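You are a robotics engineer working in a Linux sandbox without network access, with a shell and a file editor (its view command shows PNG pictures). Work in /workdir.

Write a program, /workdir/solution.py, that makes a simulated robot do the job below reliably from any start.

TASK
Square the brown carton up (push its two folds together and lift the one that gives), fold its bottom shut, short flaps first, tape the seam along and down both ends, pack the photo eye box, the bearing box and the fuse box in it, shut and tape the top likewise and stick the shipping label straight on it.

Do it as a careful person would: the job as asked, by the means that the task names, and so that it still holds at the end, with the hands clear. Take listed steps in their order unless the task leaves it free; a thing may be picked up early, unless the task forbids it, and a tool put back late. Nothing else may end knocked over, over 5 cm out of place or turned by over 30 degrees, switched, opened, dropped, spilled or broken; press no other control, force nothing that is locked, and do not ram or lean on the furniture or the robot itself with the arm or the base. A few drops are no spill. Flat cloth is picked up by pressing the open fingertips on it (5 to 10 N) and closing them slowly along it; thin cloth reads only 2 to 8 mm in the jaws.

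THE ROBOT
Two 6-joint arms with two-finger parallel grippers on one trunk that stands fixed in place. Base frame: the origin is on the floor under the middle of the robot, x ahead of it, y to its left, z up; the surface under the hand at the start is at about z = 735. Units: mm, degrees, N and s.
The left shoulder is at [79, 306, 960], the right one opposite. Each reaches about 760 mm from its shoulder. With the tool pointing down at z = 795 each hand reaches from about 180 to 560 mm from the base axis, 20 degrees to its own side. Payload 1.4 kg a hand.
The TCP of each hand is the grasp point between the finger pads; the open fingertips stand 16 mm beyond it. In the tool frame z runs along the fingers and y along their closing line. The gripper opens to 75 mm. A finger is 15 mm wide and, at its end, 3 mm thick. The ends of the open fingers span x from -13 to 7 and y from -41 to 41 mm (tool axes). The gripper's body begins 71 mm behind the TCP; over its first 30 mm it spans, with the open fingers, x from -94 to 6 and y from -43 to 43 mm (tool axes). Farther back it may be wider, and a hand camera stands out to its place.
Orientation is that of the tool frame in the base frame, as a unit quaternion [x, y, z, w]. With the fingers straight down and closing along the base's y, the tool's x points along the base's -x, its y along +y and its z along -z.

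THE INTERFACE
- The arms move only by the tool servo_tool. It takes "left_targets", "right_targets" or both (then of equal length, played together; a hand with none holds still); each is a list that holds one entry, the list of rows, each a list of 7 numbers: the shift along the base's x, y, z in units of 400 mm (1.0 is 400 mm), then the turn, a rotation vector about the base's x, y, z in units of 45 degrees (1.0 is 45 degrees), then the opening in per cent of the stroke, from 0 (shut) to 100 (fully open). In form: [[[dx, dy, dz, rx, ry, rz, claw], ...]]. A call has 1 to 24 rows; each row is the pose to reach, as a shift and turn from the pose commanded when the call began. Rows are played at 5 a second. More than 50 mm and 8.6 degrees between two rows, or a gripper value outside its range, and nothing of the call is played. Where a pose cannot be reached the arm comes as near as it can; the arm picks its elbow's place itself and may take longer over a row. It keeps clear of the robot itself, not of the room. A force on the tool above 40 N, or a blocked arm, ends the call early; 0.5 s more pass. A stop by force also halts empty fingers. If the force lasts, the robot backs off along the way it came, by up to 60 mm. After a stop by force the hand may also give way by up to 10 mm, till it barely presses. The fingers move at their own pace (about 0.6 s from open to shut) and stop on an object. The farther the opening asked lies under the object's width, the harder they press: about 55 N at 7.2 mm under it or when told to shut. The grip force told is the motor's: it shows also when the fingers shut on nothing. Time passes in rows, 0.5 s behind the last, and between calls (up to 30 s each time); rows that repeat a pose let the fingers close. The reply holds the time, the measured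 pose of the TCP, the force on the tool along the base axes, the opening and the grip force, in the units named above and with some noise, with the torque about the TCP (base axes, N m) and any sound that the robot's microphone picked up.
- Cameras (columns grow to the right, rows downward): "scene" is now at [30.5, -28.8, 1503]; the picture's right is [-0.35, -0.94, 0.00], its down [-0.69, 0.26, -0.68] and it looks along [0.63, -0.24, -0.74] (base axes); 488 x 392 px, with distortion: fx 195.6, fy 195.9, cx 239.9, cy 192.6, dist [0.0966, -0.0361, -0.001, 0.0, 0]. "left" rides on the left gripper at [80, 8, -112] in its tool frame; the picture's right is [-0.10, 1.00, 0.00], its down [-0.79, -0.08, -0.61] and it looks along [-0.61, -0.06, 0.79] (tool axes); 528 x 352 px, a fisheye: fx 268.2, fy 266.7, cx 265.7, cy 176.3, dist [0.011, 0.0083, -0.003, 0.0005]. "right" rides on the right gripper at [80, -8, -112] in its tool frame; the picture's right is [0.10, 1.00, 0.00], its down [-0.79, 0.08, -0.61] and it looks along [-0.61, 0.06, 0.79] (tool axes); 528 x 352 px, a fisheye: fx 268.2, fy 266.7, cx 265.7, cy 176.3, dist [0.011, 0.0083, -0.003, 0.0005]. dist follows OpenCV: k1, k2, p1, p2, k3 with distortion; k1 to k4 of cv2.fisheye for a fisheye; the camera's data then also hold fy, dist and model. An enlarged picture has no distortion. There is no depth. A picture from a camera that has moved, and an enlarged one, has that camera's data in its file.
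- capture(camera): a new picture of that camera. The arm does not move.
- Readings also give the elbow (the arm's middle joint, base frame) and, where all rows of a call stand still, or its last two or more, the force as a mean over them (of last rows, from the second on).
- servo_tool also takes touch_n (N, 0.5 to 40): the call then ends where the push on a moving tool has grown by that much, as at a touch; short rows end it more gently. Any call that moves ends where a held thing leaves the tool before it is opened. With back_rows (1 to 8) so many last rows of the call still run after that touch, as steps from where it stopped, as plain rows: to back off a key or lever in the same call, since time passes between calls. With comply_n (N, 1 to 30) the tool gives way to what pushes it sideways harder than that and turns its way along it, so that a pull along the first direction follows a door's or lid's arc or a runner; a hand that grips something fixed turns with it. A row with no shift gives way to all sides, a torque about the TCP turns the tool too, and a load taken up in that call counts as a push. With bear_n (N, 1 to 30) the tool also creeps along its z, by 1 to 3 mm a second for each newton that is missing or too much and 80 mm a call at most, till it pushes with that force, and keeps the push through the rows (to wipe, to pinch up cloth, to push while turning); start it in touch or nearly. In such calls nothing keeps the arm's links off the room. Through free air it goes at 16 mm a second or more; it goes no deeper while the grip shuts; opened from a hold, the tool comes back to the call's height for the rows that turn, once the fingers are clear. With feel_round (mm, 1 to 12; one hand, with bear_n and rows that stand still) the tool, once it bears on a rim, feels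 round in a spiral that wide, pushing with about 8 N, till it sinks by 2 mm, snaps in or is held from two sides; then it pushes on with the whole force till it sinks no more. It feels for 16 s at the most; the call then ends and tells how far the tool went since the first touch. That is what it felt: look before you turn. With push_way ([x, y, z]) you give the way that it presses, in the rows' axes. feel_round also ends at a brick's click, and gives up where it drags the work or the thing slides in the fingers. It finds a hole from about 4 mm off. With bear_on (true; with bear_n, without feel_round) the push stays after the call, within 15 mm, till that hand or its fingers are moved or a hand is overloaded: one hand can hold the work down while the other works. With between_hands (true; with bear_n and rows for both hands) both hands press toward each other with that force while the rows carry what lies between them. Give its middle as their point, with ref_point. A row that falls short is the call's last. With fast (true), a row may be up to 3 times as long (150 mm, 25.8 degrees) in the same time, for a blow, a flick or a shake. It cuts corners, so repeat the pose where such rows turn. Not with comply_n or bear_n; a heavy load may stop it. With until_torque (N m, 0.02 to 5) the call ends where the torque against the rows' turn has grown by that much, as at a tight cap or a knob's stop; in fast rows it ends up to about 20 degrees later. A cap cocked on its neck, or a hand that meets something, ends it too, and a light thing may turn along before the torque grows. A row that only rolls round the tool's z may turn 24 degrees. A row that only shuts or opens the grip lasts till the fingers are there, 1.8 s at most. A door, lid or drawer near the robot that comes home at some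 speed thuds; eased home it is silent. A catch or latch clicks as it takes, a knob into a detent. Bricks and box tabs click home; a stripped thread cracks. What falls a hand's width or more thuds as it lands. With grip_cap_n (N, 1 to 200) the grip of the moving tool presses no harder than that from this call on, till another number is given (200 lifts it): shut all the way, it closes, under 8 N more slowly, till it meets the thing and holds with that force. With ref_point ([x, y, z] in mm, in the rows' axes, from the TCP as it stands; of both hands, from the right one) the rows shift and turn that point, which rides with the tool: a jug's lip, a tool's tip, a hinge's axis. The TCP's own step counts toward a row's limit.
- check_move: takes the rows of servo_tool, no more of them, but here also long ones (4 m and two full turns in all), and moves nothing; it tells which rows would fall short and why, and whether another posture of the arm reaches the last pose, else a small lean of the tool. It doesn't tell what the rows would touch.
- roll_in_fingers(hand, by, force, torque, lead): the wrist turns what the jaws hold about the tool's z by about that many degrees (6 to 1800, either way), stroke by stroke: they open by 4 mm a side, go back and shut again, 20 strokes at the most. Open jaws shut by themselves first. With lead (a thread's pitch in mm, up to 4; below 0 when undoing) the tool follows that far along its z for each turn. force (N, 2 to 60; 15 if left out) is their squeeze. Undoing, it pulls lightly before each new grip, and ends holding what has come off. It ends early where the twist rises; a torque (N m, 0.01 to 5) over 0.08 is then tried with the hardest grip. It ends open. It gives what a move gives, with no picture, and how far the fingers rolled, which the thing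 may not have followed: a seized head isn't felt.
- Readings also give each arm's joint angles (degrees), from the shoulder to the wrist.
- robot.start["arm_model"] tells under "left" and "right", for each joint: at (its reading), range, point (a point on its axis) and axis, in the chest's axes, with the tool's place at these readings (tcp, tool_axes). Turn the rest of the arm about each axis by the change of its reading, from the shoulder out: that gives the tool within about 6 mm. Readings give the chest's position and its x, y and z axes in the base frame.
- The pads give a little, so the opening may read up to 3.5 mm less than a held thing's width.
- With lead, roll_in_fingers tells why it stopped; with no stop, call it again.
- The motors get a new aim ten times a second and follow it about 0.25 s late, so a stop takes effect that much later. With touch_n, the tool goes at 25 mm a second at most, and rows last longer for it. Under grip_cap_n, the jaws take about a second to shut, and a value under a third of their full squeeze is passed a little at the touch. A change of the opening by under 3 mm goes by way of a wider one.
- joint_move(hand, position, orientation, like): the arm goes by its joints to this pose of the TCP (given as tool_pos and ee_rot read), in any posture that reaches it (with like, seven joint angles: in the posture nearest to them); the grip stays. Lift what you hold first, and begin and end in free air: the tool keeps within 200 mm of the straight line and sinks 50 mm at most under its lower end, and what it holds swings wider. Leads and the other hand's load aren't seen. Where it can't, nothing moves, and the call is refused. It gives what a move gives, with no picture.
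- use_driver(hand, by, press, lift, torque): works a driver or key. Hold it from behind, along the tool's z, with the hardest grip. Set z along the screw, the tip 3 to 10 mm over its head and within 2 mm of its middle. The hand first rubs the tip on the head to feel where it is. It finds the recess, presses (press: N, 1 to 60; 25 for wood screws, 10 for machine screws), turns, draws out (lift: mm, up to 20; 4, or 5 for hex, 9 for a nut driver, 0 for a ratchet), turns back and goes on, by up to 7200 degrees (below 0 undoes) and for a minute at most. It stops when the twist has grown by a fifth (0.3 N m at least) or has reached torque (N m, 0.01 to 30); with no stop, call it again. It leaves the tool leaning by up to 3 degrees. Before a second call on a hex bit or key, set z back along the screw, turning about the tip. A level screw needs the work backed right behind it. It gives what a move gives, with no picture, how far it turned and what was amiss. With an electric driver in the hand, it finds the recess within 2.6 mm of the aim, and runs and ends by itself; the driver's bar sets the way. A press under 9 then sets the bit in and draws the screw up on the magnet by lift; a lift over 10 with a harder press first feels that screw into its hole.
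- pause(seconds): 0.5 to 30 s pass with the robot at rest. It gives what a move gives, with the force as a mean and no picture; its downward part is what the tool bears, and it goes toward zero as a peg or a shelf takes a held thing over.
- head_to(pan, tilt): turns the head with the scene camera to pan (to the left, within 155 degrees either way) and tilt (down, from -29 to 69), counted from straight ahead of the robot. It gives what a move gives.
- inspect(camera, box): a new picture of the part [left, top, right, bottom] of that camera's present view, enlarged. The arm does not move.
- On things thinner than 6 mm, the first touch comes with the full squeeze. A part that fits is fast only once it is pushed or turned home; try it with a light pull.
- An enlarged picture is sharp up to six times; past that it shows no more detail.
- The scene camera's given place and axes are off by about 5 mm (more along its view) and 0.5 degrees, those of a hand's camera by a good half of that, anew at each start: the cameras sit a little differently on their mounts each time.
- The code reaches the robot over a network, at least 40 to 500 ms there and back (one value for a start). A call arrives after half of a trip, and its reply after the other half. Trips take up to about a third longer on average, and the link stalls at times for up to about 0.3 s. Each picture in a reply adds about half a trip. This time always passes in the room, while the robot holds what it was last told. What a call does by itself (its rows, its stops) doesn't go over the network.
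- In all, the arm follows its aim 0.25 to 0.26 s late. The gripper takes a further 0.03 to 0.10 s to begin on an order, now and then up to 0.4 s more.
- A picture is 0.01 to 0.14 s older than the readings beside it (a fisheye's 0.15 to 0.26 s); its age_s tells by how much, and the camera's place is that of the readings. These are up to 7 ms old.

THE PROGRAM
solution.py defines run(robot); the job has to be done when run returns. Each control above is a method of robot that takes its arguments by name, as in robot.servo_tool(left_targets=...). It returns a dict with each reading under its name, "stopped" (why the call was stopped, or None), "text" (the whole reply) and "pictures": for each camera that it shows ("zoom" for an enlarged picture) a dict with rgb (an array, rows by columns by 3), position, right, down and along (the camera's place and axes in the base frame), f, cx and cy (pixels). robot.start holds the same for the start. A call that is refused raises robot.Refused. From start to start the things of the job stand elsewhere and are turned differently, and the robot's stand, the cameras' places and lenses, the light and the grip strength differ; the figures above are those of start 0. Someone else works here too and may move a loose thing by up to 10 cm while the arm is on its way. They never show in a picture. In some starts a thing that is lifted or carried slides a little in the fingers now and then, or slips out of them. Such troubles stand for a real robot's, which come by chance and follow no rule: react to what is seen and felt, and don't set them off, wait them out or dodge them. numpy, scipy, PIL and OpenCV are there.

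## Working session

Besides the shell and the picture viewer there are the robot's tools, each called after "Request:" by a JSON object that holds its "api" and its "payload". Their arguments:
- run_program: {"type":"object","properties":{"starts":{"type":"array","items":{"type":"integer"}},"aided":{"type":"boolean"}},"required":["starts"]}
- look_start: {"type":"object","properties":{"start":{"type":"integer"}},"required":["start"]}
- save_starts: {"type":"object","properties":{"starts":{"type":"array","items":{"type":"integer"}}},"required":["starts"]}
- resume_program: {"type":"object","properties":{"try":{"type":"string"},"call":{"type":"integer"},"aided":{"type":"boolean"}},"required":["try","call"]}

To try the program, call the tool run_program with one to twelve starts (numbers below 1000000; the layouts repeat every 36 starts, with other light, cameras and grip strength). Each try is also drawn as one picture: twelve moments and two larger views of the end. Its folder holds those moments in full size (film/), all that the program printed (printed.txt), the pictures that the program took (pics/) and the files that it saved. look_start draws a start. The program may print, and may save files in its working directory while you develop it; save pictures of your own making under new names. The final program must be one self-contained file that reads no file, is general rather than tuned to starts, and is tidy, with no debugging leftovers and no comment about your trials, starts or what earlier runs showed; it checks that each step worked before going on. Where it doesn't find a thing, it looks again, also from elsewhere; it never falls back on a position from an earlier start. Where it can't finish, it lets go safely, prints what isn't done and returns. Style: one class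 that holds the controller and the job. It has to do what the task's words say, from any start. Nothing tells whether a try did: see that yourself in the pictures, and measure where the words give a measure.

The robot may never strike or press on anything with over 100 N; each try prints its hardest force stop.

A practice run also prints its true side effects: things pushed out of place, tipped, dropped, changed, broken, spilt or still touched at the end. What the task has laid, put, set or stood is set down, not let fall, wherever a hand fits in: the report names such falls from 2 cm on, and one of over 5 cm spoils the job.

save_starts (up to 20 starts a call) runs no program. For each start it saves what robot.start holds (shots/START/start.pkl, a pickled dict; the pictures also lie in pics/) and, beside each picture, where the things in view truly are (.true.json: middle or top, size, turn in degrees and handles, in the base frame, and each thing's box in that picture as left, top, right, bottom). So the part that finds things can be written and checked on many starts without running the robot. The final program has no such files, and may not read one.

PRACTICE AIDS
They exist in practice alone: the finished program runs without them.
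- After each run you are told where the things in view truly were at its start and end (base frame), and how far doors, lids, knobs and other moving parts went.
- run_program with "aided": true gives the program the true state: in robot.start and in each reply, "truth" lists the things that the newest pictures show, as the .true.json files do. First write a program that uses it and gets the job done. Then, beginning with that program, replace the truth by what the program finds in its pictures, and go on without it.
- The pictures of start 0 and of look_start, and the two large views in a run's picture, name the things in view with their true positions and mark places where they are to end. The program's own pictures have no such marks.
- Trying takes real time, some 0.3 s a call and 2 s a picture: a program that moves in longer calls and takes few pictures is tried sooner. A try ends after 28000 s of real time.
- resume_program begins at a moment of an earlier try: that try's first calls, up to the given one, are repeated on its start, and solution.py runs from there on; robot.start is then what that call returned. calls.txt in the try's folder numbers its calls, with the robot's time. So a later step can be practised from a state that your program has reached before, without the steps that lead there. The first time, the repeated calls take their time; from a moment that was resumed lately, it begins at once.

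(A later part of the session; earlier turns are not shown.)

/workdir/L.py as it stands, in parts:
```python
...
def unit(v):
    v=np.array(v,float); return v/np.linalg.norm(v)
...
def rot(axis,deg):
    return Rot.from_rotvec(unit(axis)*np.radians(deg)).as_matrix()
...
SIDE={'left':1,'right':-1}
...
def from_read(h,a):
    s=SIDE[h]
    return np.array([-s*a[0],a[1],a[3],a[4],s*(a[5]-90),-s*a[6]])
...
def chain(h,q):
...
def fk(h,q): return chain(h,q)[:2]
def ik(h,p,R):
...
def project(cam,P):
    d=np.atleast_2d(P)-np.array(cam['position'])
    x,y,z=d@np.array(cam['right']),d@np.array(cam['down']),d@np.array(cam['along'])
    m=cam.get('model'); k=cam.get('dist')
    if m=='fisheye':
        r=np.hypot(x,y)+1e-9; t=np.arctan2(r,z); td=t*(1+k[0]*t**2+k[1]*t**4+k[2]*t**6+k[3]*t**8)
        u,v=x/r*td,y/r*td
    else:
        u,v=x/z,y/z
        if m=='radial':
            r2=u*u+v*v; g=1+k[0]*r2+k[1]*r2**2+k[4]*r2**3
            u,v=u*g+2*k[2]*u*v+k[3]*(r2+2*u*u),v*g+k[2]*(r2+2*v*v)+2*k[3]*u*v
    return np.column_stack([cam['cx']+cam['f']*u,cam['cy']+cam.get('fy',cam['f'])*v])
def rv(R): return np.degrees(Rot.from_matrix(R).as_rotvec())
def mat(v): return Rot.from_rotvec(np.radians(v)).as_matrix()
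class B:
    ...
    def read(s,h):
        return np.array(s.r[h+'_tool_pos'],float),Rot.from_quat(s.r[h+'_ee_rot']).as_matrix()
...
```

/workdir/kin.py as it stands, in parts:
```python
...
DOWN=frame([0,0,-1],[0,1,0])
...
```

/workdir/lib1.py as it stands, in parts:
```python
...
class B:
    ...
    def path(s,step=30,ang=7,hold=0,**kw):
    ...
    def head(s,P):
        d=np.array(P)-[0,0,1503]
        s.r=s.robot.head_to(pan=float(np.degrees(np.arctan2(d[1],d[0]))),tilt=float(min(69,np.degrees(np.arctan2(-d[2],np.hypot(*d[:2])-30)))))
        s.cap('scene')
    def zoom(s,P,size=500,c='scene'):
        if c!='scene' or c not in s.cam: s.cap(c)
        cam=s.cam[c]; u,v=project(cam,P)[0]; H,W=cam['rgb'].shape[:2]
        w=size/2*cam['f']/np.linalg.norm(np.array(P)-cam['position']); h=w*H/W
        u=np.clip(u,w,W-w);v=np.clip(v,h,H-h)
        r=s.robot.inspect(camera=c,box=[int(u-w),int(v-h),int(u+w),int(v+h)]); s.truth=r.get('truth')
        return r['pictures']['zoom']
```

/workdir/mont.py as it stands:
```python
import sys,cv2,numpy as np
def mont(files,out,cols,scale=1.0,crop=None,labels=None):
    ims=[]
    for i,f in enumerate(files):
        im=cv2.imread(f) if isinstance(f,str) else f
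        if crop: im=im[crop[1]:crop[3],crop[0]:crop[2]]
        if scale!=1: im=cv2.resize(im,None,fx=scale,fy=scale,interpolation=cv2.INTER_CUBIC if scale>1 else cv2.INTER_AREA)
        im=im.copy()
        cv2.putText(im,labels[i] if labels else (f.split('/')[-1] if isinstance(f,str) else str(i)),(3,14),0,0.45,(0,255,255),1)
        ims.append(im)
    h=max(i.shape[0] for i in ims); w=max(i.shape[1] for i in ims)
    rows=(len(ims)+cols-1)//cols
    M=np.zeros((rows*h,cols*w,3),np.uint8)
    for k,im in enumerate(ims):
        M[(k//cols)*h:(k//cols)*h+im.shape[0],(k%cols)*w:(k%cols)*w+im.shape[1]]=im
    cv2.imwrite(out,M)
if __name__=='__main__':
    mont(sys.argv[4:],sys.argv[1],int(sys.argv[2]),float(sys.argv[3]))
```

View /workdir/v/a.png

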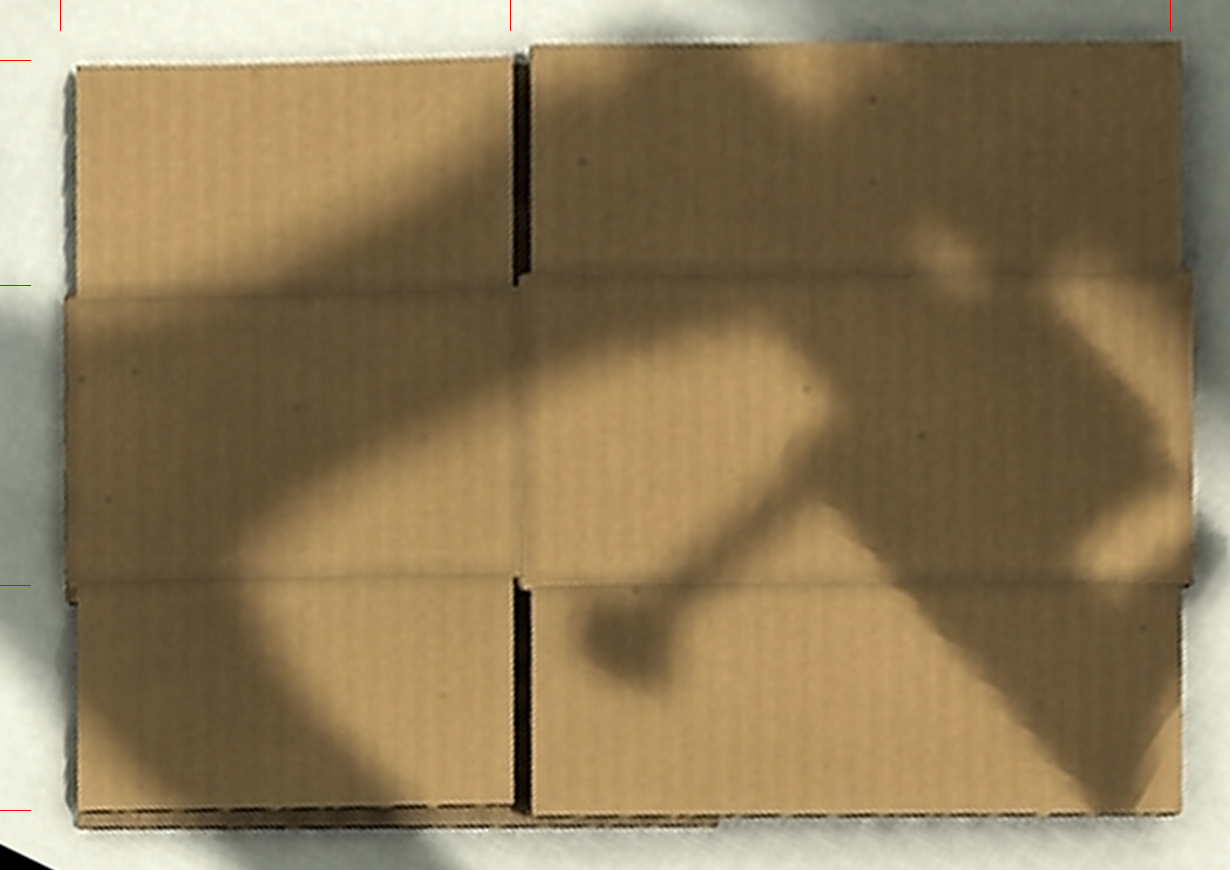

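View /workdir/v/m.png

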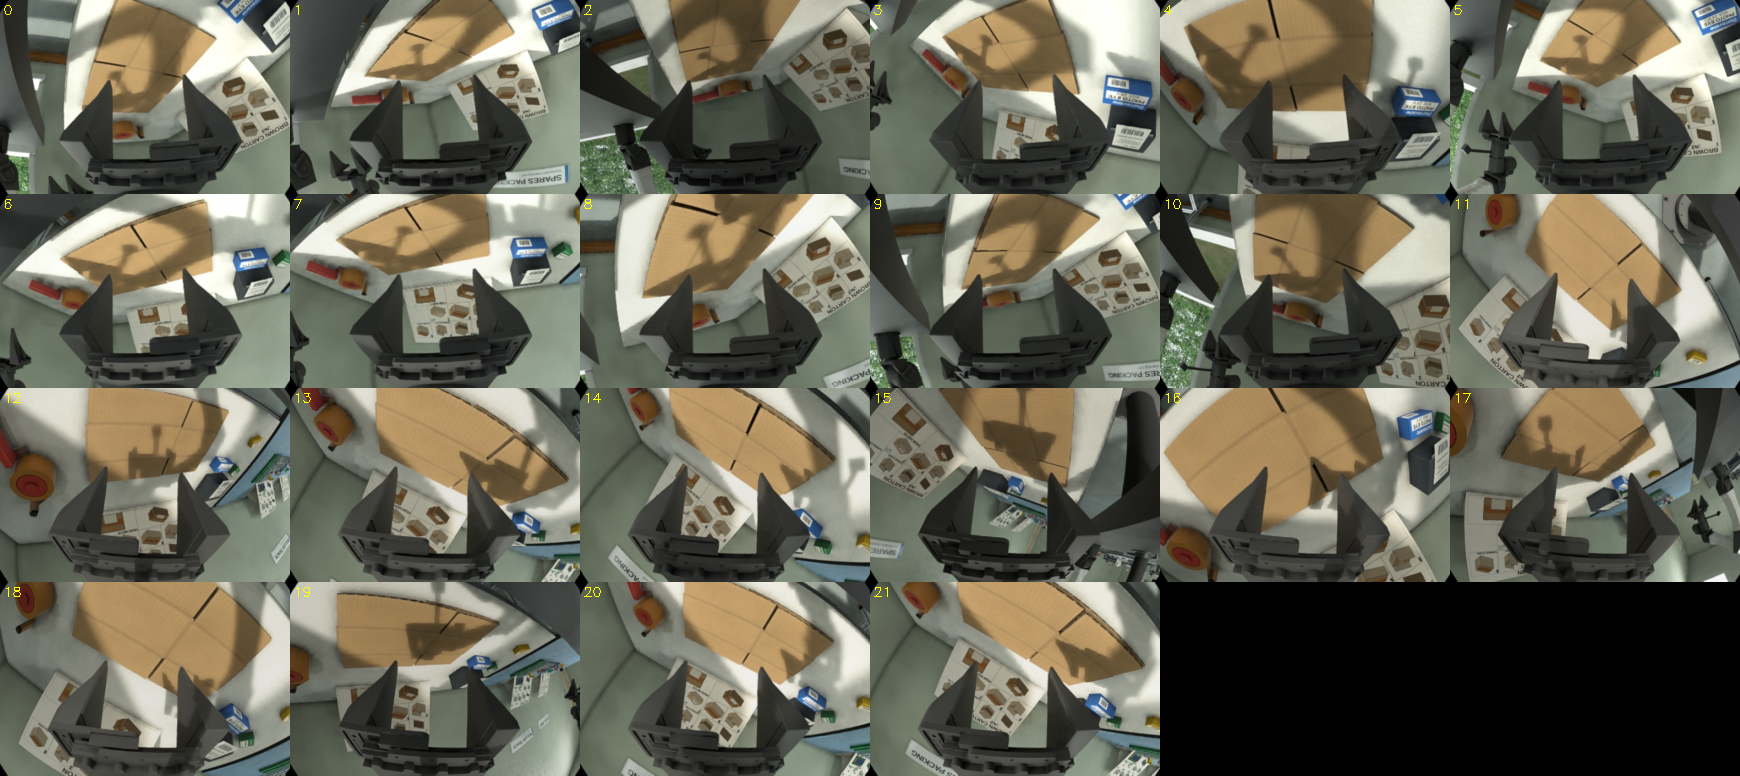

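```bash
cd /workdir; cat > vis0.py <<'E'
from L import *
from scipy.optimize import least_squares
from scipy.ndimage import map_coordinates
def rays(cam,uv):
    x=(uv[:,0]-cam['cx'])/cam['f']; y=(uv[:,1]-cam['cy'])/cam.get('fy',cam['f'])
    m=cam.get('model');k=cam.get('dist')
    if m=='fisheye':
        td=np.hypot(x,y)+1e-9;t=td.copy()
        for _ in range(6): t=td/(1+k[0]*t**2+k[1]*t**4+k[2]*t**6+k[3]*t**8)
        d=np.column_stack([x/td*np.sin(t),y/td*np.sin(t),np.cos(t)])
    else:
        if m=='radial':
            x,y=cv2.undistortPoints(np.column_stack([x,y])[:,None],np.eye(3),np.array(k,float))[:,0].T
        d=np.column_stack([x,y,np.ones_like(x)])
    d=d@np.array([cam['right'],cam['down'],cam['along']])
    return d/np.linalg.norm(d,axis=1)[:,None]
def hit(parts,o,d):
    best=np.full(len(d),np.inf)
    for R,c,h in parts:
        oo=(o-c)@R; dd=d@R; dd=np.where(abs(dd)<1e-9,1e-9,dd)
        a=(-h-oo)/dd;b=(h-oo)/dd
        t0=np.minimum(a,b).max(1);t1=np.maximum(a,b).min(1)
        best=np.where((t0<t1)&(t0>0),np.minimum(best,t0),best)
    return best
def flat(t=3.4,hl=51.,hs=47.5,fl=75.,gap=2.6,ext=0.):
    # carton frame: x from the left fold to the right, y to the top flaps, z up; origin under the middle of the front wall
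    parts=[]
    A=np.array([-110,0,t/2]);Bq=np.array([110,0,t/2]);
    def panel(p,q,h):
        e=unit(q-p);R=np.column_stack([e,Y,np.cross(e,Y)]);L=np.linalg.norm(q-p);c=(p+q)/2
        parts.append((R,c,np.array([L/2+ext,h,t/2])))
        for s in(-1,1): parts.append((R,c+s*Y*(h+fl/2),np.array([L/2-gap,fl/2,t/2])))
    panel(A,Bq,hl);panel(Bq,np.array([260,0,7.]),hs)
    panel(np.array([40,0,10.8]),np.array([260,0,10.8]),hl);panel(np.array([-110,0,5.4]),np.array([40,0,10.8]),hs)
    return parts
def place(parts,R,p): return [(R@a,p+R@c,h) for a,c,h in parts]
def edge_points(parts,step):
    I,Pl,Tl=[],[],[]
    for i,(R,c,h) in enumerate(parts):
        for a in range(3):
            n=int(2*h[a]/step)
            b,cx=(a+1)%3,(a+2)%3
            for sb in(-1,1):
                for sc in(-1,1):
                    for t in (np.arange(n)+.5)/max(n,1)*2-1:
                        p=np.zeros(3);p[a]=t;p[b]=sb;p[cx]=sc
                        I.append(i);Pl.append(p);Tl.append(np.eye(3)[a])
    return np.array(I),np.array(Pl),np.array(Tl)
def world(parts,I,Pl):
    R=np.array([p[0] for p in parts])[I];c=np.array([p[1] for p in parts])[I];h=np.array([p[2] for p in parts])[I]
    return c+np.einsum('nij,nj->ni',R,Pl*h)
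def silhouette(cam,parts,step=8,eps=.15):
    I,Pl,Tl=edge_points(parts,step)
    P=world(parts,I,Pl);uv=project(cam,P);t=project(cam,world(parts,I,Pl+Tl*.01))-uv
    n=np.column_stack([t[:,1],-t[:,0]]);n/=np.linalg.norm(n,axis=1)[:,None]+1e-12
    o=np.array(cam['position'])
    a=np.isfinite(hit(parts,o,rays(cam,uv+n*eps)));b=np.isfinite(hit(parts,o,rays(cam,uv-n*eps)))
    n[a]*=-1
    k=(a!=b)&~np.isfinite(hit(parts,o,rays(cam,uv+n*3)))
    H,W=cam['rgb'].shape[:2]
    k&=(uv[:,0]>4)&(uv[:,0]<W-4)&(uv[:,1]>4)&(uv[:,1]<H-4)
    return I[k],Pl[k],uv[k],n[k]
def chroma(rgb):
    f=rgb.astype(np.float32)+6
    return np.log(f[...,0]/f[...,2]),f.mean(2)
def moved(cam,x):
    R=mat(x[3:]); return dict(cam,position=np.array(cam['position'])+x[:3],right=R@cam['right'],down=R@cam['down'],along=R@cam['along'])
def search(cam,uv,n,rng):
    a,l=chroma(cam['rgb']); a=np.clip(a,0.1,.6)
    s=np.arange(-rng-3,rng+3.01,.5); pts=uv[:,None]+n[:,None]*s[None,:,None]
    A=map_coordinates(a,[pts[...,1],pts[...,0]],order=1,cval=np.nan);Lm=map_coordinates(l,[pts[...,1],pts[...,0]],order=1,cval=np.nan)
    k=np.r_[np.ones(4),0,-np.ones(4)]/4
    G=np.array([np.correlate(r,k,'same') for r in A]); G[:,:6]=0;G[:,-6:]=0; G=np.nan_to_num(G)
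    out=np.roll(Lm,-5,1); G=np.where(out>0.75*np.roll(Lm,5,1),G,0)
    j=G.argmax(1);r=np.arange(len(j));j=np.clip(j,1,len(s)-2)
    g0,g1,g2=G[r,j-1],G[r,j],G[r,j+1]
    d=s[j]+.5*np.clip(.5*(g0-g2)/(g0-2*g1+g2-1e-9),-1,1)
    return d,g1>.15
def fit_cam(cam,parts,x=None,ranges=(35,20,10,5,3,3)):
    x=np.zeros(6) if x is None else x
    for rg in ranges:
        c=moved(cam,x);I,Pl,uv,n=silhouette(c,parts);d,ok=search(c,uv,n,rg)
        if ok.sum()<20: return x,9,0,None
        P=world(parts,I[ok],Pl[ok]);tgt=(uv+n*d[:,None])[ok];n=n[ok]
        f=least_squares(lambda x:np.r_[((project(moved(cam,x),P)-tgt)*n).sum(1),x/np.array([40,40,40,10,10,10])],x,loss='cauchy',f_scale=max(.5,rg/6))
        x=f.x
    cov=np.linalg.inv(f.jac.T@f.jac)
    return x,np.median(abs(f.fun[:-6])),ok.sum(),(tgt,np.sqrt(np.diag(cov))*.5)
E
cat > a2.py <<'E'
from vis0 import *
from mont import mont
import sys
for run in sys.argv[1:]:
    log=pickle.load(open(f'runs/{run}/log.pkl','rb'))
    c=log[0]['c'];parts=place(flat(),rot(Z,c['yaw']),np.array(c['centre'][:2]+[735.]))
    print('scene',fit_cam(log[0]['scene'],parts)[:3])
    ims=[]
    for l in log[1:]:
        x,e,n,t=fit_cam(l['cam'],parts); l['x']=x;l['e']=e;l['n']=n; l['sd']=t[1] if t else None
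        im=l['cam']['rgb'][...,::-1].copy()
        for u in silhouette(moved(l['cam'],x),parts)[2]: cv2.circle(im,tuple(int(round(a)) for a in u),1,(0,0,255),-1)
        ims.append(im)
        h=l['h'];p=np.array(l['r'][h+'_tool_pos']);cp=np.array(l['cam']['position'])
        dp=cp+x[:3]+mat(x[3:])@(p-cp)-p
        l['dp']=dp
        if run==sys.argv[1] and len(ims)%2==0: print(h[0],'dTCP',dp,'rot',x[3:],f'{e:.2f}',n,l['sd'],from_read(h,l['r'][h+'_joint angles']).round())
    pickle.dump(log,open(f'runs/{run}/fit.pkl','wb'))
mont(ims[::8],'v/m.png',4,.9)
E
time python3 a2.py 008_start28 008_start10
```

```text
scene (array([11. , -2.8, -4.1,  0.4,  0.6, -0.1]), np.float64(0.1592525911282578), np.int64(181))
l dTCP [ 3.8 15.9 -6.7] rot [ 2.8  0.6 -0.9] 0.15 148 [0.6 0.5 1.1 0.1 0.1 0.1] [-57.  -0. 144. -14.  -1. -31.]
l dTCP [ 6.1 13.8 -5.1] rot [ 3.6  0.  -0.8] 0.12 133 [0.6 0.9 1.  0.1 0.1 0.1] [-75.  16. 111.  17.  28. -24.]
l dTCP [ 3.6 11.1 -2.8] rot [ 2.8  1.  -0.6] 0.12 123 [0.5 0.9 1.  0.1 0.1 0.1] [-50.  25.  88.  37.  -8. -60.]
l dTCP [ 3.  11.9 -4. ] rot [ 2.4  1.1 -0.6] 0.17 124 [0.8 0.7 1.1 0.1 0.1 0.1] [-47.  15. 112.  14. -13. -32.]
l dTCP [ 4.3 13.5 -1.2] rot [ 1.8  1.5 -0.4] 0.15 133 [0.7 0.5 1.2 0.1 0.1 0.1] [-39.  15. 112.  21. -20. -27.]
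l dTCP [ 5.1 12.7 -5.8] rot [ 2.7  1.  -0.6] 0.14 111 [0.8 0.8 0.7 0.1 0.1 0.2] [-54.  36.  84.  25.  -5. -22.]
l dTCP [ 5.5 12.3 -5. ] rot [ 3.5  0.8 -0.5] 0.12 105 [0.9 1.7 0.9 0.2 0.2 0.2] [ -62.   47.   53.   62.   14. -108.]
l dTCP [ 3.3 11.9 -1.6] rot [ 2.4  1.3 -0.7] 0.10 126 [0.9 0.8 1.2 0.1 0.2 0.1] [-51.  16.  90.  43.  -8.  -8.]
l dTCP [ 7.9 13.6 -5.2] rot [ 3.2  0.7 -0.9] 0.09 91 [0.8 2.3 1.5 0.1 0.3 0.1] [-68.  42.  77.  34.  20.   3.]
l dTCP [ 5.6 13.5 -3.4] rot [ 3.5  0.3 -0.5] 0.14 139 [0.3 1.1 0.9 0.1 0.1 0.1] [-71.  32.  78.  51.  19. -51.]
l dTCP [ 3.5 12.6 -4.1] rot [ 3.6  0.3 -0.8] 0.16 137 [0.5 1.1 0.9 0.1 0.1 0.1] [-71.  22.  90.  42.  26. -53.]
l dTCP [ 8.7 13.8 -5.9] rot [ 3.5  0.7 -0.7] 0.13 92 [0.6 2.3 1.  0.1 0.2 0.2] [-71.  55.  54.  44.  30. -11.]
l dTCP [  7.6  14.  -10.9] rot [ 4.4 -0.  -0.5] 0.10 116 [0.3 0.8 0.5 0.1 0.1 0.1] [-75.  50.  59.  49.  36. -96.]
l dTCP [ 5.8 14.7 -5.3] rot [ 3.1  0.7 -1. ] 0.09 132 [0.4 0.4 1.1 0.1 0.1 0.1] [-65.  12. 124.   3.  14.   2.]
l dTCP [ 4.7 11.2 -1.5] rot [ 0.8  2.1 -0.5] 0.15 117 [0.9 0.4 0.4 0.1 0.2 0.1] [-31.  48.  64.  47. -40.  26.]
l dTCP [ 6.3 13.2 -4.7] rot [ 3.2  0.7 -0.5] 0.22 122 [0.4 1.3 0.5 0.2 0.1 0.1] [-61.  47.  53.  57.   7. -72.]
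r dTCP [  2.7 -14.7   2.7] rot [-4.8  4.2  1.6] 0.11 120 [0.7 1.3 0.7 0.1 0.1 0.1] [ 38.   7. 107.  63. -18.   5.]
r dTCP [-5.3 11.8 -3.8] rot [0.6 5.3 1.5] 0.19 150 [0.7 0.8 1.1 0.1 0.1 0.1] [-22.   2. 114.  57.  26. -26.]
r dTCP [-4.6  5.6 -1.6] rot [-1.   5.1  1.1] 0.09 127 [0.8 0.8 0.6 0.1 0.1 0.1] [ -8.  17. 113.  47.  35. -24.]
r dTCP [  0.2 -11.9 -12.1] rot [-4.9  4.6  0.7] 0.16 118 [0.3 0.8 0.5 0.1 0.1 0.1] [ 31. -16. 149.  18. -24.  10.]
r dTCP [  2.7 -11.1  -4.2] rot [-5.2  4.3  1.5] 0.14 103 [2.  2.7 0.8 0.3 0.2 0.3] [ 37.  10. 101.  63. -27.  79.]
r dTCP [-4.6 -8.  -4.2] rot [-3.3  5.1  1.4] 0.15 117 [0.8 1.3 0.7 0.1 0.1 0.1] [ 17.  -2. 112.  56.   2. -15.]
r dTCP [  1.7  12.4 -15.1] rot [1.3 5.4 1. ] 0.07 111 [0.5 2.1 1.3 0.1 0.2 0.1] [ -34.  -16.  146.   34.   44. -105.]
r dTCP [ -3.2   0.  -15.1] rot [-0.7  5.6  1.1] 0.10 102 [0.7 1.8 1.2 0.1 0.2 0.1] [-11. -30. 141.  50.  27. -88.]
r dTCP [  0.4 -17.7  -5.1] rot [-4.8  4.   1.4] 0.12 129 [0.9 1.8 1.6 0.2 0.2 0.1] [ 37. -20. 119.  67. -16. -15.]
r dTCP [-3.1 10.2 -1.5] rot [1.  5.1 1.6] 0.11 147 [0.7 0.3 0.8 0.1 0.2 0.1] [-25.  18. 103.  65.  34. -69.]
r dTCP [  2.7 -13.5 -18.2] rot [-4.3  5.2  0.7] 0.09 88 [0.5 1.3 1.  0.1 0.2 0.1] [ 25. -31. 159.  16.  -6. -68.]
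r dTCP [-5.8  6.3 -1.2] rot [-0.4  5.6  1.6] 0.13 144 [0.7 0.9 1.1 0.1 0.2 0.1] [-12.   3. 109.  63.  21. -23.]
r dTCP [ -4.9  10.3 -12.4] rot [-0.1  5.4  0.8] 0.12 148 [0.4 0.8 0.9 0.1 0.1 0.1] [-21. -33. 149.  41.  36. -33.]
r dTCP [-3.6  4.2 -1.1] rot [-0.   5.4  2. ] 0.12 116 [1.  0.5 0.6 0.1 0.2 0.1] [-13.  24.  88.  75.  28. -71.]
r dTCP [  5.  -17.6  -4.4] rot [-6.1  3.1  1.1] 0.17 122 [0.4 1.6 0.7 0.2 0.1 0.1] [ 50. -13. 123.  59. -31.  37.]
r dTCP [  6.3 -14.5 -10.9] rot [-6.   3.2  0.5] 0.11 111 [0.3 1.3 0.5 0.1 0.1 0.1] [ 48. -15. 148.  20. -39.  23.]
scene (array([ 3.5, -7.6,  8.6,  0. ,  0.4,  0.9]), np.float64(0.2617015368131924), np.int64(237))
real	0m27.895s
user	0m21.733s
sys	0m0.538s
```

View /workdir/v/m.png

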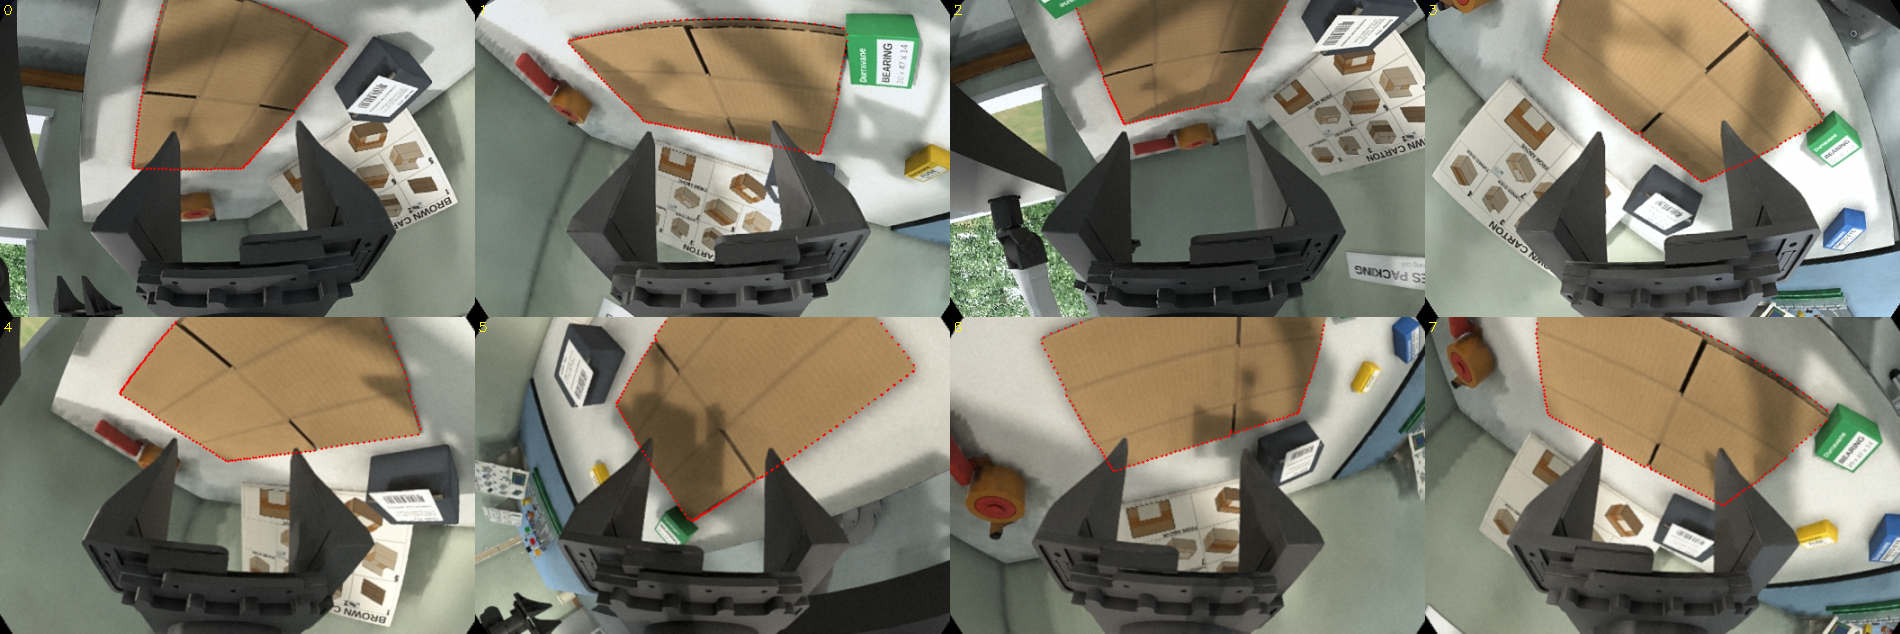

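```bash
cd /workdir; cat > a3.py <<'E'
from vis0 import *
import sys
np.set_printoptions(precision=2)
def grav(h,q):
    p,R,P,A=chain(h,q)
    com=[((P[1]+P[2])/2,1.4,1),((P[2]+P[3])/2,1.0,2),(P[4],.45,3),(P[4]+R[:,2]*25,.35,4),(p+R@[44-88,0,-95],.65,5)]
    t=np.zeros(6)
    for c,m,j in com:
        for i in range(j+1): t[i]+=A[i]@np.cross((c-P[i])/1000,[0,0,-9.81*m])
    return t
def model(l,x):
    h=l['h'];p0=np.array(l['r'][h+'_tool_pos']);R0=Rot.from_quat(l['r'][h+'_ee_rot']).as_matrix()
    q=l['q']
    dq=x[:6]+x[12:18]*l['g']+x[18:24]*l['s']+x[30:36]*np.tanh(l['g']/.05)+x[36:42]*np.radians(q-[0,15,100,45,0,0])
    p,R=fk(h,q+dq)
    b=np.array([60,300*SIDE[h],920.]);p=b+mat(x[27:30])@(p-b)+x[24:27];R=mat(x[27:30])@R
    cl=R0.T@(np.array(l['cam']['position'])-p0)
    cp=p+R@(cl+x[6:9]);dR=R@mat(x[9:12])@R0.T
    return np.r_[cp-l['cam']['position'],rv(dR)]
for run in sys.argv[1:]:
  log=pickle.load(open(f'runs/{run}/fit.pkl','rb'))[1:]
  for h in SIDE:
    Ls=[l for l in log if l['h']==h and l['e']<.3 and l['sd'][:3].max()<3]
    for l in Ls:
        p0=np.array(l['r'][h+'_tool_pos']);R0=Rot.from_quat(l['r'][h+'_ee_rot']).as_matrix()
        l['q']=ik(h,p0,R0)[0];l['g']=grav(h,l['q'])
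        _,_,P,A=chain(h,l['q']);J=np.vstack([np.cross(A,(p0-P)/1000).T,A.T]); l['tau']=J.T@np.r_[l['r'][h+'_ft_force'],l['r'][h+'_moment']]
        l['s']=l['tau']
    for name,idx in (('off+cam',range(12)),('+grav',range(18)),('+grav+fric',range(24)),('+grav+base',[*range(18),*range(24,30)]),('+grav+gsign',[*range(18),*range(30,36)]),('+grav+scale',[*range(18),*range(36,42)])):
        idx=list(idx)
        pr=np.r_[[3]*6,[3]*3,[.3]*3,[1]*6,[1]*6,[5]*3,[1]*3,[1]*6,[1]*6][idx]
        def full(z):
            x=np.zeros(42);x[idx]=z;return x
        f=least_squares(lambda z:np.r_[np.concatenate([(model(l,full(z))-l['x'])/(l['sd']+[.5,.5,.5,.1,.1,.1]) for l in Ls]),z/pr],np.zeros(len(idx)),loss='soft_l1')
        E=np.array([model(l,full(f.x))-l['x'] for l in Ls])
        print(run,h,len(Ls),name,'rms',np.sqrt((E**2).mean(0)),'\n     ',f.x[:6],f.x[6:9],f.x[9:12],f.x[12:18],f.x[18:])
E
time python3 a3.py 008_start28 008_start10
```

```text
008_start28 left 32 off+cam rms [1.76 2.9  2.33 0.21 0.21 0.22] 
      [ 1.16  1.27 -1.48  3.52 -0.12  1.95] [-0.44  0.84 -1.81] [ 0.41 -0.53 -0.01] [] []
008_start28 left 32 +grav rms [1.74 2.87 2.32 0.24 0.19 0.22] 
      [ 1.15  1.32 -1.38  3.45 -0.14  1.95] [-0.38  0.93 -1.97] [ 0.39 -0.51 -0.01] [-0.   -0.   -0.02  0.06 -0.34  0.  ] []
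008_start28 left 32 +grav+fric rms [1.53 2.79 1.99 0.23 0.22 0.22] 
      [ 1.2   1.22 -1.81  3.2  -0.22  2.01] [ 0.01  0.95 -2.03] [ 0.31 -0.51 -0.01] [-0.    0.01  0.05  0.31 -0.29  0.  ] [ 0.02  0.16 -0.36  0.45 -0.37 -0.47]
008_start28 left 32 +grav+base rms [0.9  1.12 0.83 0.12 0.1  0.16] 
      [ 0.28  0.63  0.39  2.19 -0.7   0.85] [ 1.98  0.24 -5.34] [ 0.13 -0.55  0.  ] [ 0.    0.05 -0.03  0.29 -0.02 -0.  ] [12.53  0.42  1.45  0.14 -0.85  0.03]
008_start28 left 32 +grav+gsign rms [1.74 2.87 2.32 0.24 0.19 0.22] 
      [ 1.15  1.2  -1.27  3.2  -0.14  1.95] [-0.38  0.93 -1.97] [ 0.39 -0.51 -0.01] [ 0.   -0.   -0.02  0.06 -0.28  0.  ] [-0.    0.12 -0.13  0.25 -0.01  0.  ]
008_start28 left 32 +grav+scale rms [1.48 2.01 2.34 0.23 0.19 0.22] 
      [ 1.07 -0.97 -2.04  4.01 -0.1   1.98] [ 0.23  1.54 -2.04] [ 0.45 -0.55 -0.03] [-0.    0.29  0.05  0.24 -0.04  0.  ] [-0.07 -0.3   1.86  1.31  0.06  0.07]
008_start28 right 32 off+cam rms [4.68 4.22 5.68 0.15 0.21 0.17] 
      [ 0.13  2.5  -5.11  8.49 -1.5  -1.52] [-1.37  0.08 16.98] [-0.07 -0.02 -0.01] [] []
008_start28 right 32 +grav rms [4.82 4.19 4.6  0.21 0.29 0.17] 
      [ 0.15  3.35 -4.96  8.37 -1.54 -1.48] [-1.02  0.13 16.97] [-0.11 -0.03 -0.01] [ 0.   -0.15 -0.02 -0.3   0.02  0.  ] []
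008_start28 right 32 +grav+fric rms [4.77 4.23 4.66 0.21 0.29 0.17] 
      [ 0.16  3.34 -4.93  8.35 -1.54 -1.47] [-1.13  0.07 16.94] [-0.13 -0.02 -0.01] [-0.   -0.15 -0.02 -0.25 -0.03  0.  ] [ 0.24 -0.23  0.11 -0.06  0.19  0.71]
008_start28 right 32 +grav+base rms [0.88 1.11 0.72 0.14 0.17 0.18] 
      [ 0.23 -0.64 -0.08  6.17 -1.44 -1.35] [ 4.4   1.82 -0.45] [-0.02 -0.11 -0.05] [-0.    0.05  0.05  0.54  0.64  0.  ] [24.83  4.7  -5.93  0.02 -0.11  0.03]
008_start28 right 32 +grav+gsign rms [4.82 4.21 4.61 0.21 0.28 0.17] 
      [ 0.15  3.09 -4.54  8.36 -1.54 -1.48] [-1.1   0.16 17.02] [-0.13 -0.03 -0.01] [ 0.   -0.15 -0.05 -0.42 -0.23 -0.  ] [-0.    0.25 -0.29  0.08  0.08  0.  ]
008_start28 right 32 +grav+scale rms [2.51 2.94 3.59 0.2  0.4  0.17] 
      [ 0.24  0.69 -9.94  9.41 -1.45 -1.42] [ 1.87 -0.03 20.87] [ 0.    0.01 -0.01] [ 0.    0.41  0.47 -1.4  -0.36  0.  ] [-0.18 -1.24  3.86  1.28 -0.22  0.04]
008_start10 left 32 off+cam rms [1.76 2.24 1.57 0.25 0.14 0.28] 
      [-0.55  0.04  0.21 -0.3   1.9  -3.29] [ 0.09  0.48 -3.22] [-0.18 -0.51 -0.03] [] []
008_start10 left 32 +grav rms [1.63 2.21 1.43 0.24 0.12 0.27] 
      [-0.55 -0.96  0.53 -0.53  1.9  -3.29] [ 0.35  0.54 -1.92] [-0.19 -0.52 -0.03] [-0.    0.08 -0.07  0.69  0.19  0.  ] []
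008_start10 left 32 +grav+fric rms [1.52 2.13 1.32 0.23 0.12 0.28] 
      [-0.54 -0.91  0.5  -0.59  1.89 -3.3 ] [ 0.53  0.66 -2.22] [-0.18 -0.53 -0.03] [-0.    0.09 -0.08  0.76  0.21  0.  ] [ 0.16 -0.02 -0.1   0.15 -0.2  -0.07]
008_start10 left 32 +grav+base rms [1.51 2.14 1.31 0.25 0.09 0.22] 
      [-0.21 -0.42  0.36 -0.69  1.37 -3.26] [-0.18  1.25 -2.22] [-0.13 -0.42 -0.05] [ 0.    0.05 -0.    0.35  0.22 -0.  ] [-1.77 -1.02  1.43  0.27 -0.47 -0.02]
008_start10 left 32 +grav+gsign rms [1.63 2.21 1.43 0.24 0.12 0.27] 
      [-0.55 -0.87  0.49 -0.47  1.9  -3.29] [ 0.35  0.54 -1.92] [-0.19 -0.52 -0.03] [ 0.    0.08 -0.07  0.69  0.16 -0.  ] [-0.   -0.09  0.05 -0.05  0.01  0.  ]
008_start10 left 32 +grav+scale rms [1.66 2.18 1.4  0.24 0.13 0.27] 
      [-0.34 -1.52  0.61 -0.41  1.91 -3.28] [ 0.3   0.52 -1.05] [-0.2  -0.49 -0.03] [-0.    0.13 -0.08  0.72  0.14 -0.  ] [ 0.25 -0.09  0.22  0.13  0.06  0.03]
008_start10 right 30 off+cam rms [1.69 1.93 1.59 0.21 0.17 0.23] 
      [-0.6  -0.19  0.36 -1.04  2.   -2.46] [ 3.04  2.93 -8.09] [-0.14 -0.21 -0.07] [] []
008_start10 right 30 +grav rms [1.64 2.08 1.34 0.16 0.14 0.23] 
      [-0.58 -0.81  1.55 -1.01  2.02 -2.45] [ 3.2   2.88 -6.94] [-0.12 -0.15 -0.07] [-0.    0.06 -0.25  0.74 -0.3   0.  ] []
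008_start10 right 30 +grav+fric rms [1.59 2.01 1.3  0.17 0.15 0.22] 
      [-0.61 -0.73  1.26 -1.04  2.03 -2.48] [ 3.05  3.   -7.39] [-0.11 -0.17 -0.07] [ 0.    0.07 -0.19  0.58 -0.27 -0.  ] [ 0.09 -0.43  0.19 -0.22  0.22 -0.08]
008_start10 right 30 +grav+base rms [1.35 1.66 0.95 0.18 0.14 0.2 ] 
      [-0.52 -0.47 -1.09 -0.28  2.27 -2.32] [ 2.49  2.81 -5.03] [-0.18 -0.17 -0.07] [-0.    0.07  0.05  0.54 -0.53 -0.  ] [-3.51 -2.54 -1.42 -0.32 -0.05 -0.06]
008_start10 right 30 +grav+gsign rms [1.64 2.07 1.34 0.17 0.14 0.23] 
      [-0.58 -0.82  1.42 -1.01  2.03 -2.45] [ 3.21  2.88 -6.93] [-0.12 -0.15 -0.07] [ 0.    0.06 -0.26  0.79 -0.23  0.  ] [-0.    0.01  0.14 -0.03 -0.02  0.  ]
008_start10 right 30 +grav+scale rms [1.32 2.01 1.22 0.17 0.14 0.23] 
      [-0.65 -0.29  0.85 -1.1   2.02 -2.47] [ 2.78  3.06 -7.18] [-0.14 -0.17 -0.07] [ 0.   -0.03 -0.03  0.58  0.02  0.  ] [ 0.07  0.31 -0.59 -0.42  0.18  0.02]
real	0m44.380s
user	0m42.954s
sys	0m0.146s
```

```bash
cd /workdir; python3 - <<'E'
import sys; sys.argv=['x']
exec(open('a3.py').read())
for run in ('008_start28','008_start10'):
  log=pickle.load(open(f'runs/{run}/fit.pkl','rb'))[1:]
  st=pickle.load(open(f'shots/{run[9:]}/start.pkl','rb'))
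  for h in SIDE:
    Ls=[l for l in log if l['h']==h and l['e']<.3 and l['sd'][:3].max()<3]
    for l in Ls:
        p0=np.array(l['r'][h+'_tool_pos']);R0=Rot.from_quat(l['r'][h+'_ee_rot']).as_matrix()
        l['q']=ik(h,p0,R0)[0];l['g']=grav(h,l['q']);l['s']=np.zeros(6)
    idx=[*range(12),24,25,26,29]
    pr=np.r_[[.5,.5,.7,4,4,4],[3]*3,[.3]*3,[1]*6,[1]*6,[25]*3,[1]*3,[1]*6,[1]*6][idx]
    def full(z):
        x=np.zeros(42);x[13:18]=[.05,.05,.5,.4,0];x[idx]=z;return x
    f=least_squares(lambda z:np.r_[np.concatenate([(model(l,full(z))-l['x'])/(l['sd']+[.5,.5,.5,.1,.1,.1]) for l in Ls]),z/pr],np.zeros(len(idx)),loss='linear')
    E=np.array([model(l,full(f.x))-l['x'] for l in Ls]);x=full(f.x)
    print(run,h,'rms',np.sqrt((E**2).mean(0)),'\n     ',f.x[:6],f.x[6:9],f.x[9:12],f.x[12:])
    q=from_read(h,st[h+'_joint angles'])
    print('   at start',q,fk(h,q+x[:6]+x[12:18]*grav(h,q))[0]+x[24:27]-fk(h,q)[0])
    pr=[(a,b) for a,b in zip(Ls,Ls[1:]) if np.linalg.norm(a['cmd'][0]-b['cmd'][0])<.1]
    print('   repeat',np.array([np.r_[a['dp']-b['dp'],a['x'][3:]-b['x'][3:]] for a,b in pr]).std(0))
    print('   q-cmd',np.median(abs(np.array([l['q']-ik(h,*l['cmd'])[0] for l in Ls])),0))
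E
```

```text
008_start28 left rms [1.13 1.31 1.38 0.15 0.1  0.22] 
      [ 0.05  0.16  0.05  2.17 -0.03  1.17] [ 2.58 -0.22 -5.05] [ 0.17 -0.74  0.01] [12.17 -0.59  1.67  0.21]
   at start [34.3  4.5 96.9 78.4  0.7 34.3] [ 3.84 -5.22  0.38]
   repeat [0.79 0.39 0.35 0.06 0.05 0.15]
   q-cmd [0.1  0.31 0.25 0.23 0.16 0.25]
008_start28 right rms [0.87 1.12 0.73 0.14 0.17 0.18] 
      [ 0.05 -0.73 -0.14  6.24 -1.46 -1.38] [ 4.4   1.79 -0.71] [-0.02 -0.12 -0.05] [24.72  4.87 -6.34  0.18]
   at start [33.6 20.3 87.5 72.  -0.3 33.7] [  4.93 -14.14  -0.11]
   repeat [0.36 0.55 0.41 0.08 0.09 0.18]
   q-cmd [0.14 0.28 0.22 0.16 0.23 0.24]
008_start10 left rms [1.59 2.12 1.45 0.24 0.11 0.26] 
      [-0.07 -0.51  0.21 -0.79  1.86 -3.15] [ 0.33  1.06 -1.47] [-0.13 -0.54 -0.04] [-1.59 -1.46  2.72 -0.28]
   at start [-32.5  18.3  89.9  71.8  -0.3 -32.3] [ 2.24 -0.34  0.51]
   repeat [0.62 0.47 0.56 0.04 0.05 0.17]
   q-cmd [0.13 0.26 0.31 0.27 0.14 0.2 ]
008_start10 right rms [1.29 1.8  0.99 0.21 0.15 0.24] 
      [-0.13 -0.25 -0.79 -0.56  2.02 -2.46] [ 2.74  3.04 -3.84] [-0.11 -0.25 -0.09] [-3.84 -1.58  1.03 -0.5 ]
   at start [28.1 10.8 89.2 80.1  0.1 28.2] [-2.22  3.29  3.18]
   repeat [0.35 0.67 0.09 0.05 0.02 0.14]
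   q-cmd [ 0.63  1.    2.33  2.34  0.62 19.77]
```

```bash
cd /workdir; cat > lib2.py <<'E'
def grav(h,q):
    p,R,P,A=chain(h,q)
    com=[((P[1]+P[2])/2,1.4,1),((P[2]+P[3])/2,1.0,2),(P[4],.45,3),(P[4]+R[:,2]*25,.35,4),(p+R@[-44,0,-95],.65,5)]
    t=np.zeros(6)
    for c,m,j in com:
        for i in range(j+1): t[i]+=A[i]@np.cross((c-P[i])/1000,[0,0,-9.81*m])
    return t*[0,.05,.05,.5,.4,0]
CAL={'left':(np.array([.26,.16,.05,2.17,-.03,1.17]),np.array([12.17,-.59,1.67])),'right':(np.array([.23,-.73,-.14,6.24,-1.46,-1.38]),np.array([24.72,4.87,-6.34]))}
TIP=np.array([0,0,16.])
def to_true(h,p,R):
    q=ik(h,p,R)[0]; p,R=fk(h,q+CAL[h][0]+grav(h,q)); return p+CAL[h][1],R
def to_cmd(h,p,R):
    q=ik(h,p-CAL[h][1],R)[0]; return fk(h,q-CAL[h][0]-grav(h,q))
class T(B):
    """paths of the true fingertip"""
    def tip(s,h,cmd=False):
        p,R=to_true(h,*(s.cmd[h] if cmd else s.read(h))); return p+R@TIP,R
    def mv(s,**kw):
        hs=[h for h in SIDE if h in kw]
        for h in hs:
            w=kw[h] if isinstance(kw[h],list) else [kw[h]]; o=[]; p,R=s.tip(h,True)
            for t in w:
                p=p if t[0] is None else np.array(t[0],float); R=R if len(t)<2 or t[1] is None else t[1]
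                if ik(h,p-R@TIP-CAL[h][1],R)[1]<-8: print('FAR',h,p,ik(h,p-R@TIP-CAL[h][1],R)); raise RuntimeError('reach')
                o.append((*to_cmd(h,p-R@TIP,R),t[2] if len(t)>2 else None))
            kw[h]=o
        q=s.quiet; s.quiet=True; r=s.path(**kw); s.quiet=q
        if not q: print(f"{s.r['time_s']:.0f}s",*[f"{h[0]} {s.tip(h)[0].round()} e{(s.tip(h)[0]-s.tip(h,True)[0]).round()} F{np.round(s.r[h+'_ft_force'])} w{s.r[h+'_gripper_width']:.0f}" for h in hs])
        return r
    def show(s,P,size=550):
        s.zoom(P,size); o=[]
        for t in s.truth or []:
            n=t['name']
            if 'now' in t: o.append(''.join(w[0] for w in n.split()[2:]).replace('bw','Bw')+f"={t['now']:.0f}")
            elif n in('brown carton','red tape gun'): o.append(f"{n[:3]}{t['centre']} y{t['yaw']:.0f} t{t['tilt']}")
        print('   ',' '.join(sorted(o)))
    def save(s,name): pickle.dump((s.cmd,s.grip),open(name+'.pkl','wb')); print('SAVED',name,s.r['time_s'])
    def load(s,f): s.cmd,s.grip=pickle.load(open('/workdir/runs/'+f+'.pkl','rb'))
E
cat > t.py <<'E'
def run(robot):
    b=T(robot)
    RL=rot(X,-30)@DOWN; RR=rot(X,30)@DOWN
    C=np.array([411,-150,800.])
    b.head(C)
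    b.mv(left=[([411,0,860],RL,0),([411,-5,770],)],right=[([411,-400,860],RR,0),([411,-395,770],)],hold=2)
    b.mv(left=([411,-5,738],),right=([411,-395,738],),hold=3,step=10)
    b.show(C)
    b.mv(left=([411,-17,737],),right=([411,-383,737],),hold=3,step=4)
    b.save('a')
    b.mv(left=([411,-22,737],),right=([411,-378,738],),hold=3,step=4)
    b.show(C)
    def arc(th,r): return ([411,-235-r*np.cos(np.radians(th)),737+r*np.sin(np.radians(th))],)
    b.mv(right=[arc(5,141),arc(10,140),arc(15,138)],step=6,hold=2)
    b.show(C)
    b.mv(right=[arc(t,135) for t in range(20,61,10)],step=15,hold=2)
    b.show(C)
    b.mv(right=[arc(t,132) for t in range(70,91,10)],step=15,hold=2)
    b.show(C)
    b.save('b')
    b.mv(right=([411,-300,870],),step=10,hold=4)
    b.show(C)
E
cat kin.py lib1.py lib2.py t.py > solution.py; python3 dry.py 28 2>&1 | tail -3
```

```text
SAVED b 0.0
0s r [ 411. -300.  870.] e[ 0. -0.  0.] F[-1. -0. -1.] w0
    Bw=178 bbf=0 bro[411.0, -125.0, 737.0] y-90 t0 btf=0 fbf=0 ftf=0 lbf=0 ltf=0 lw=2
```

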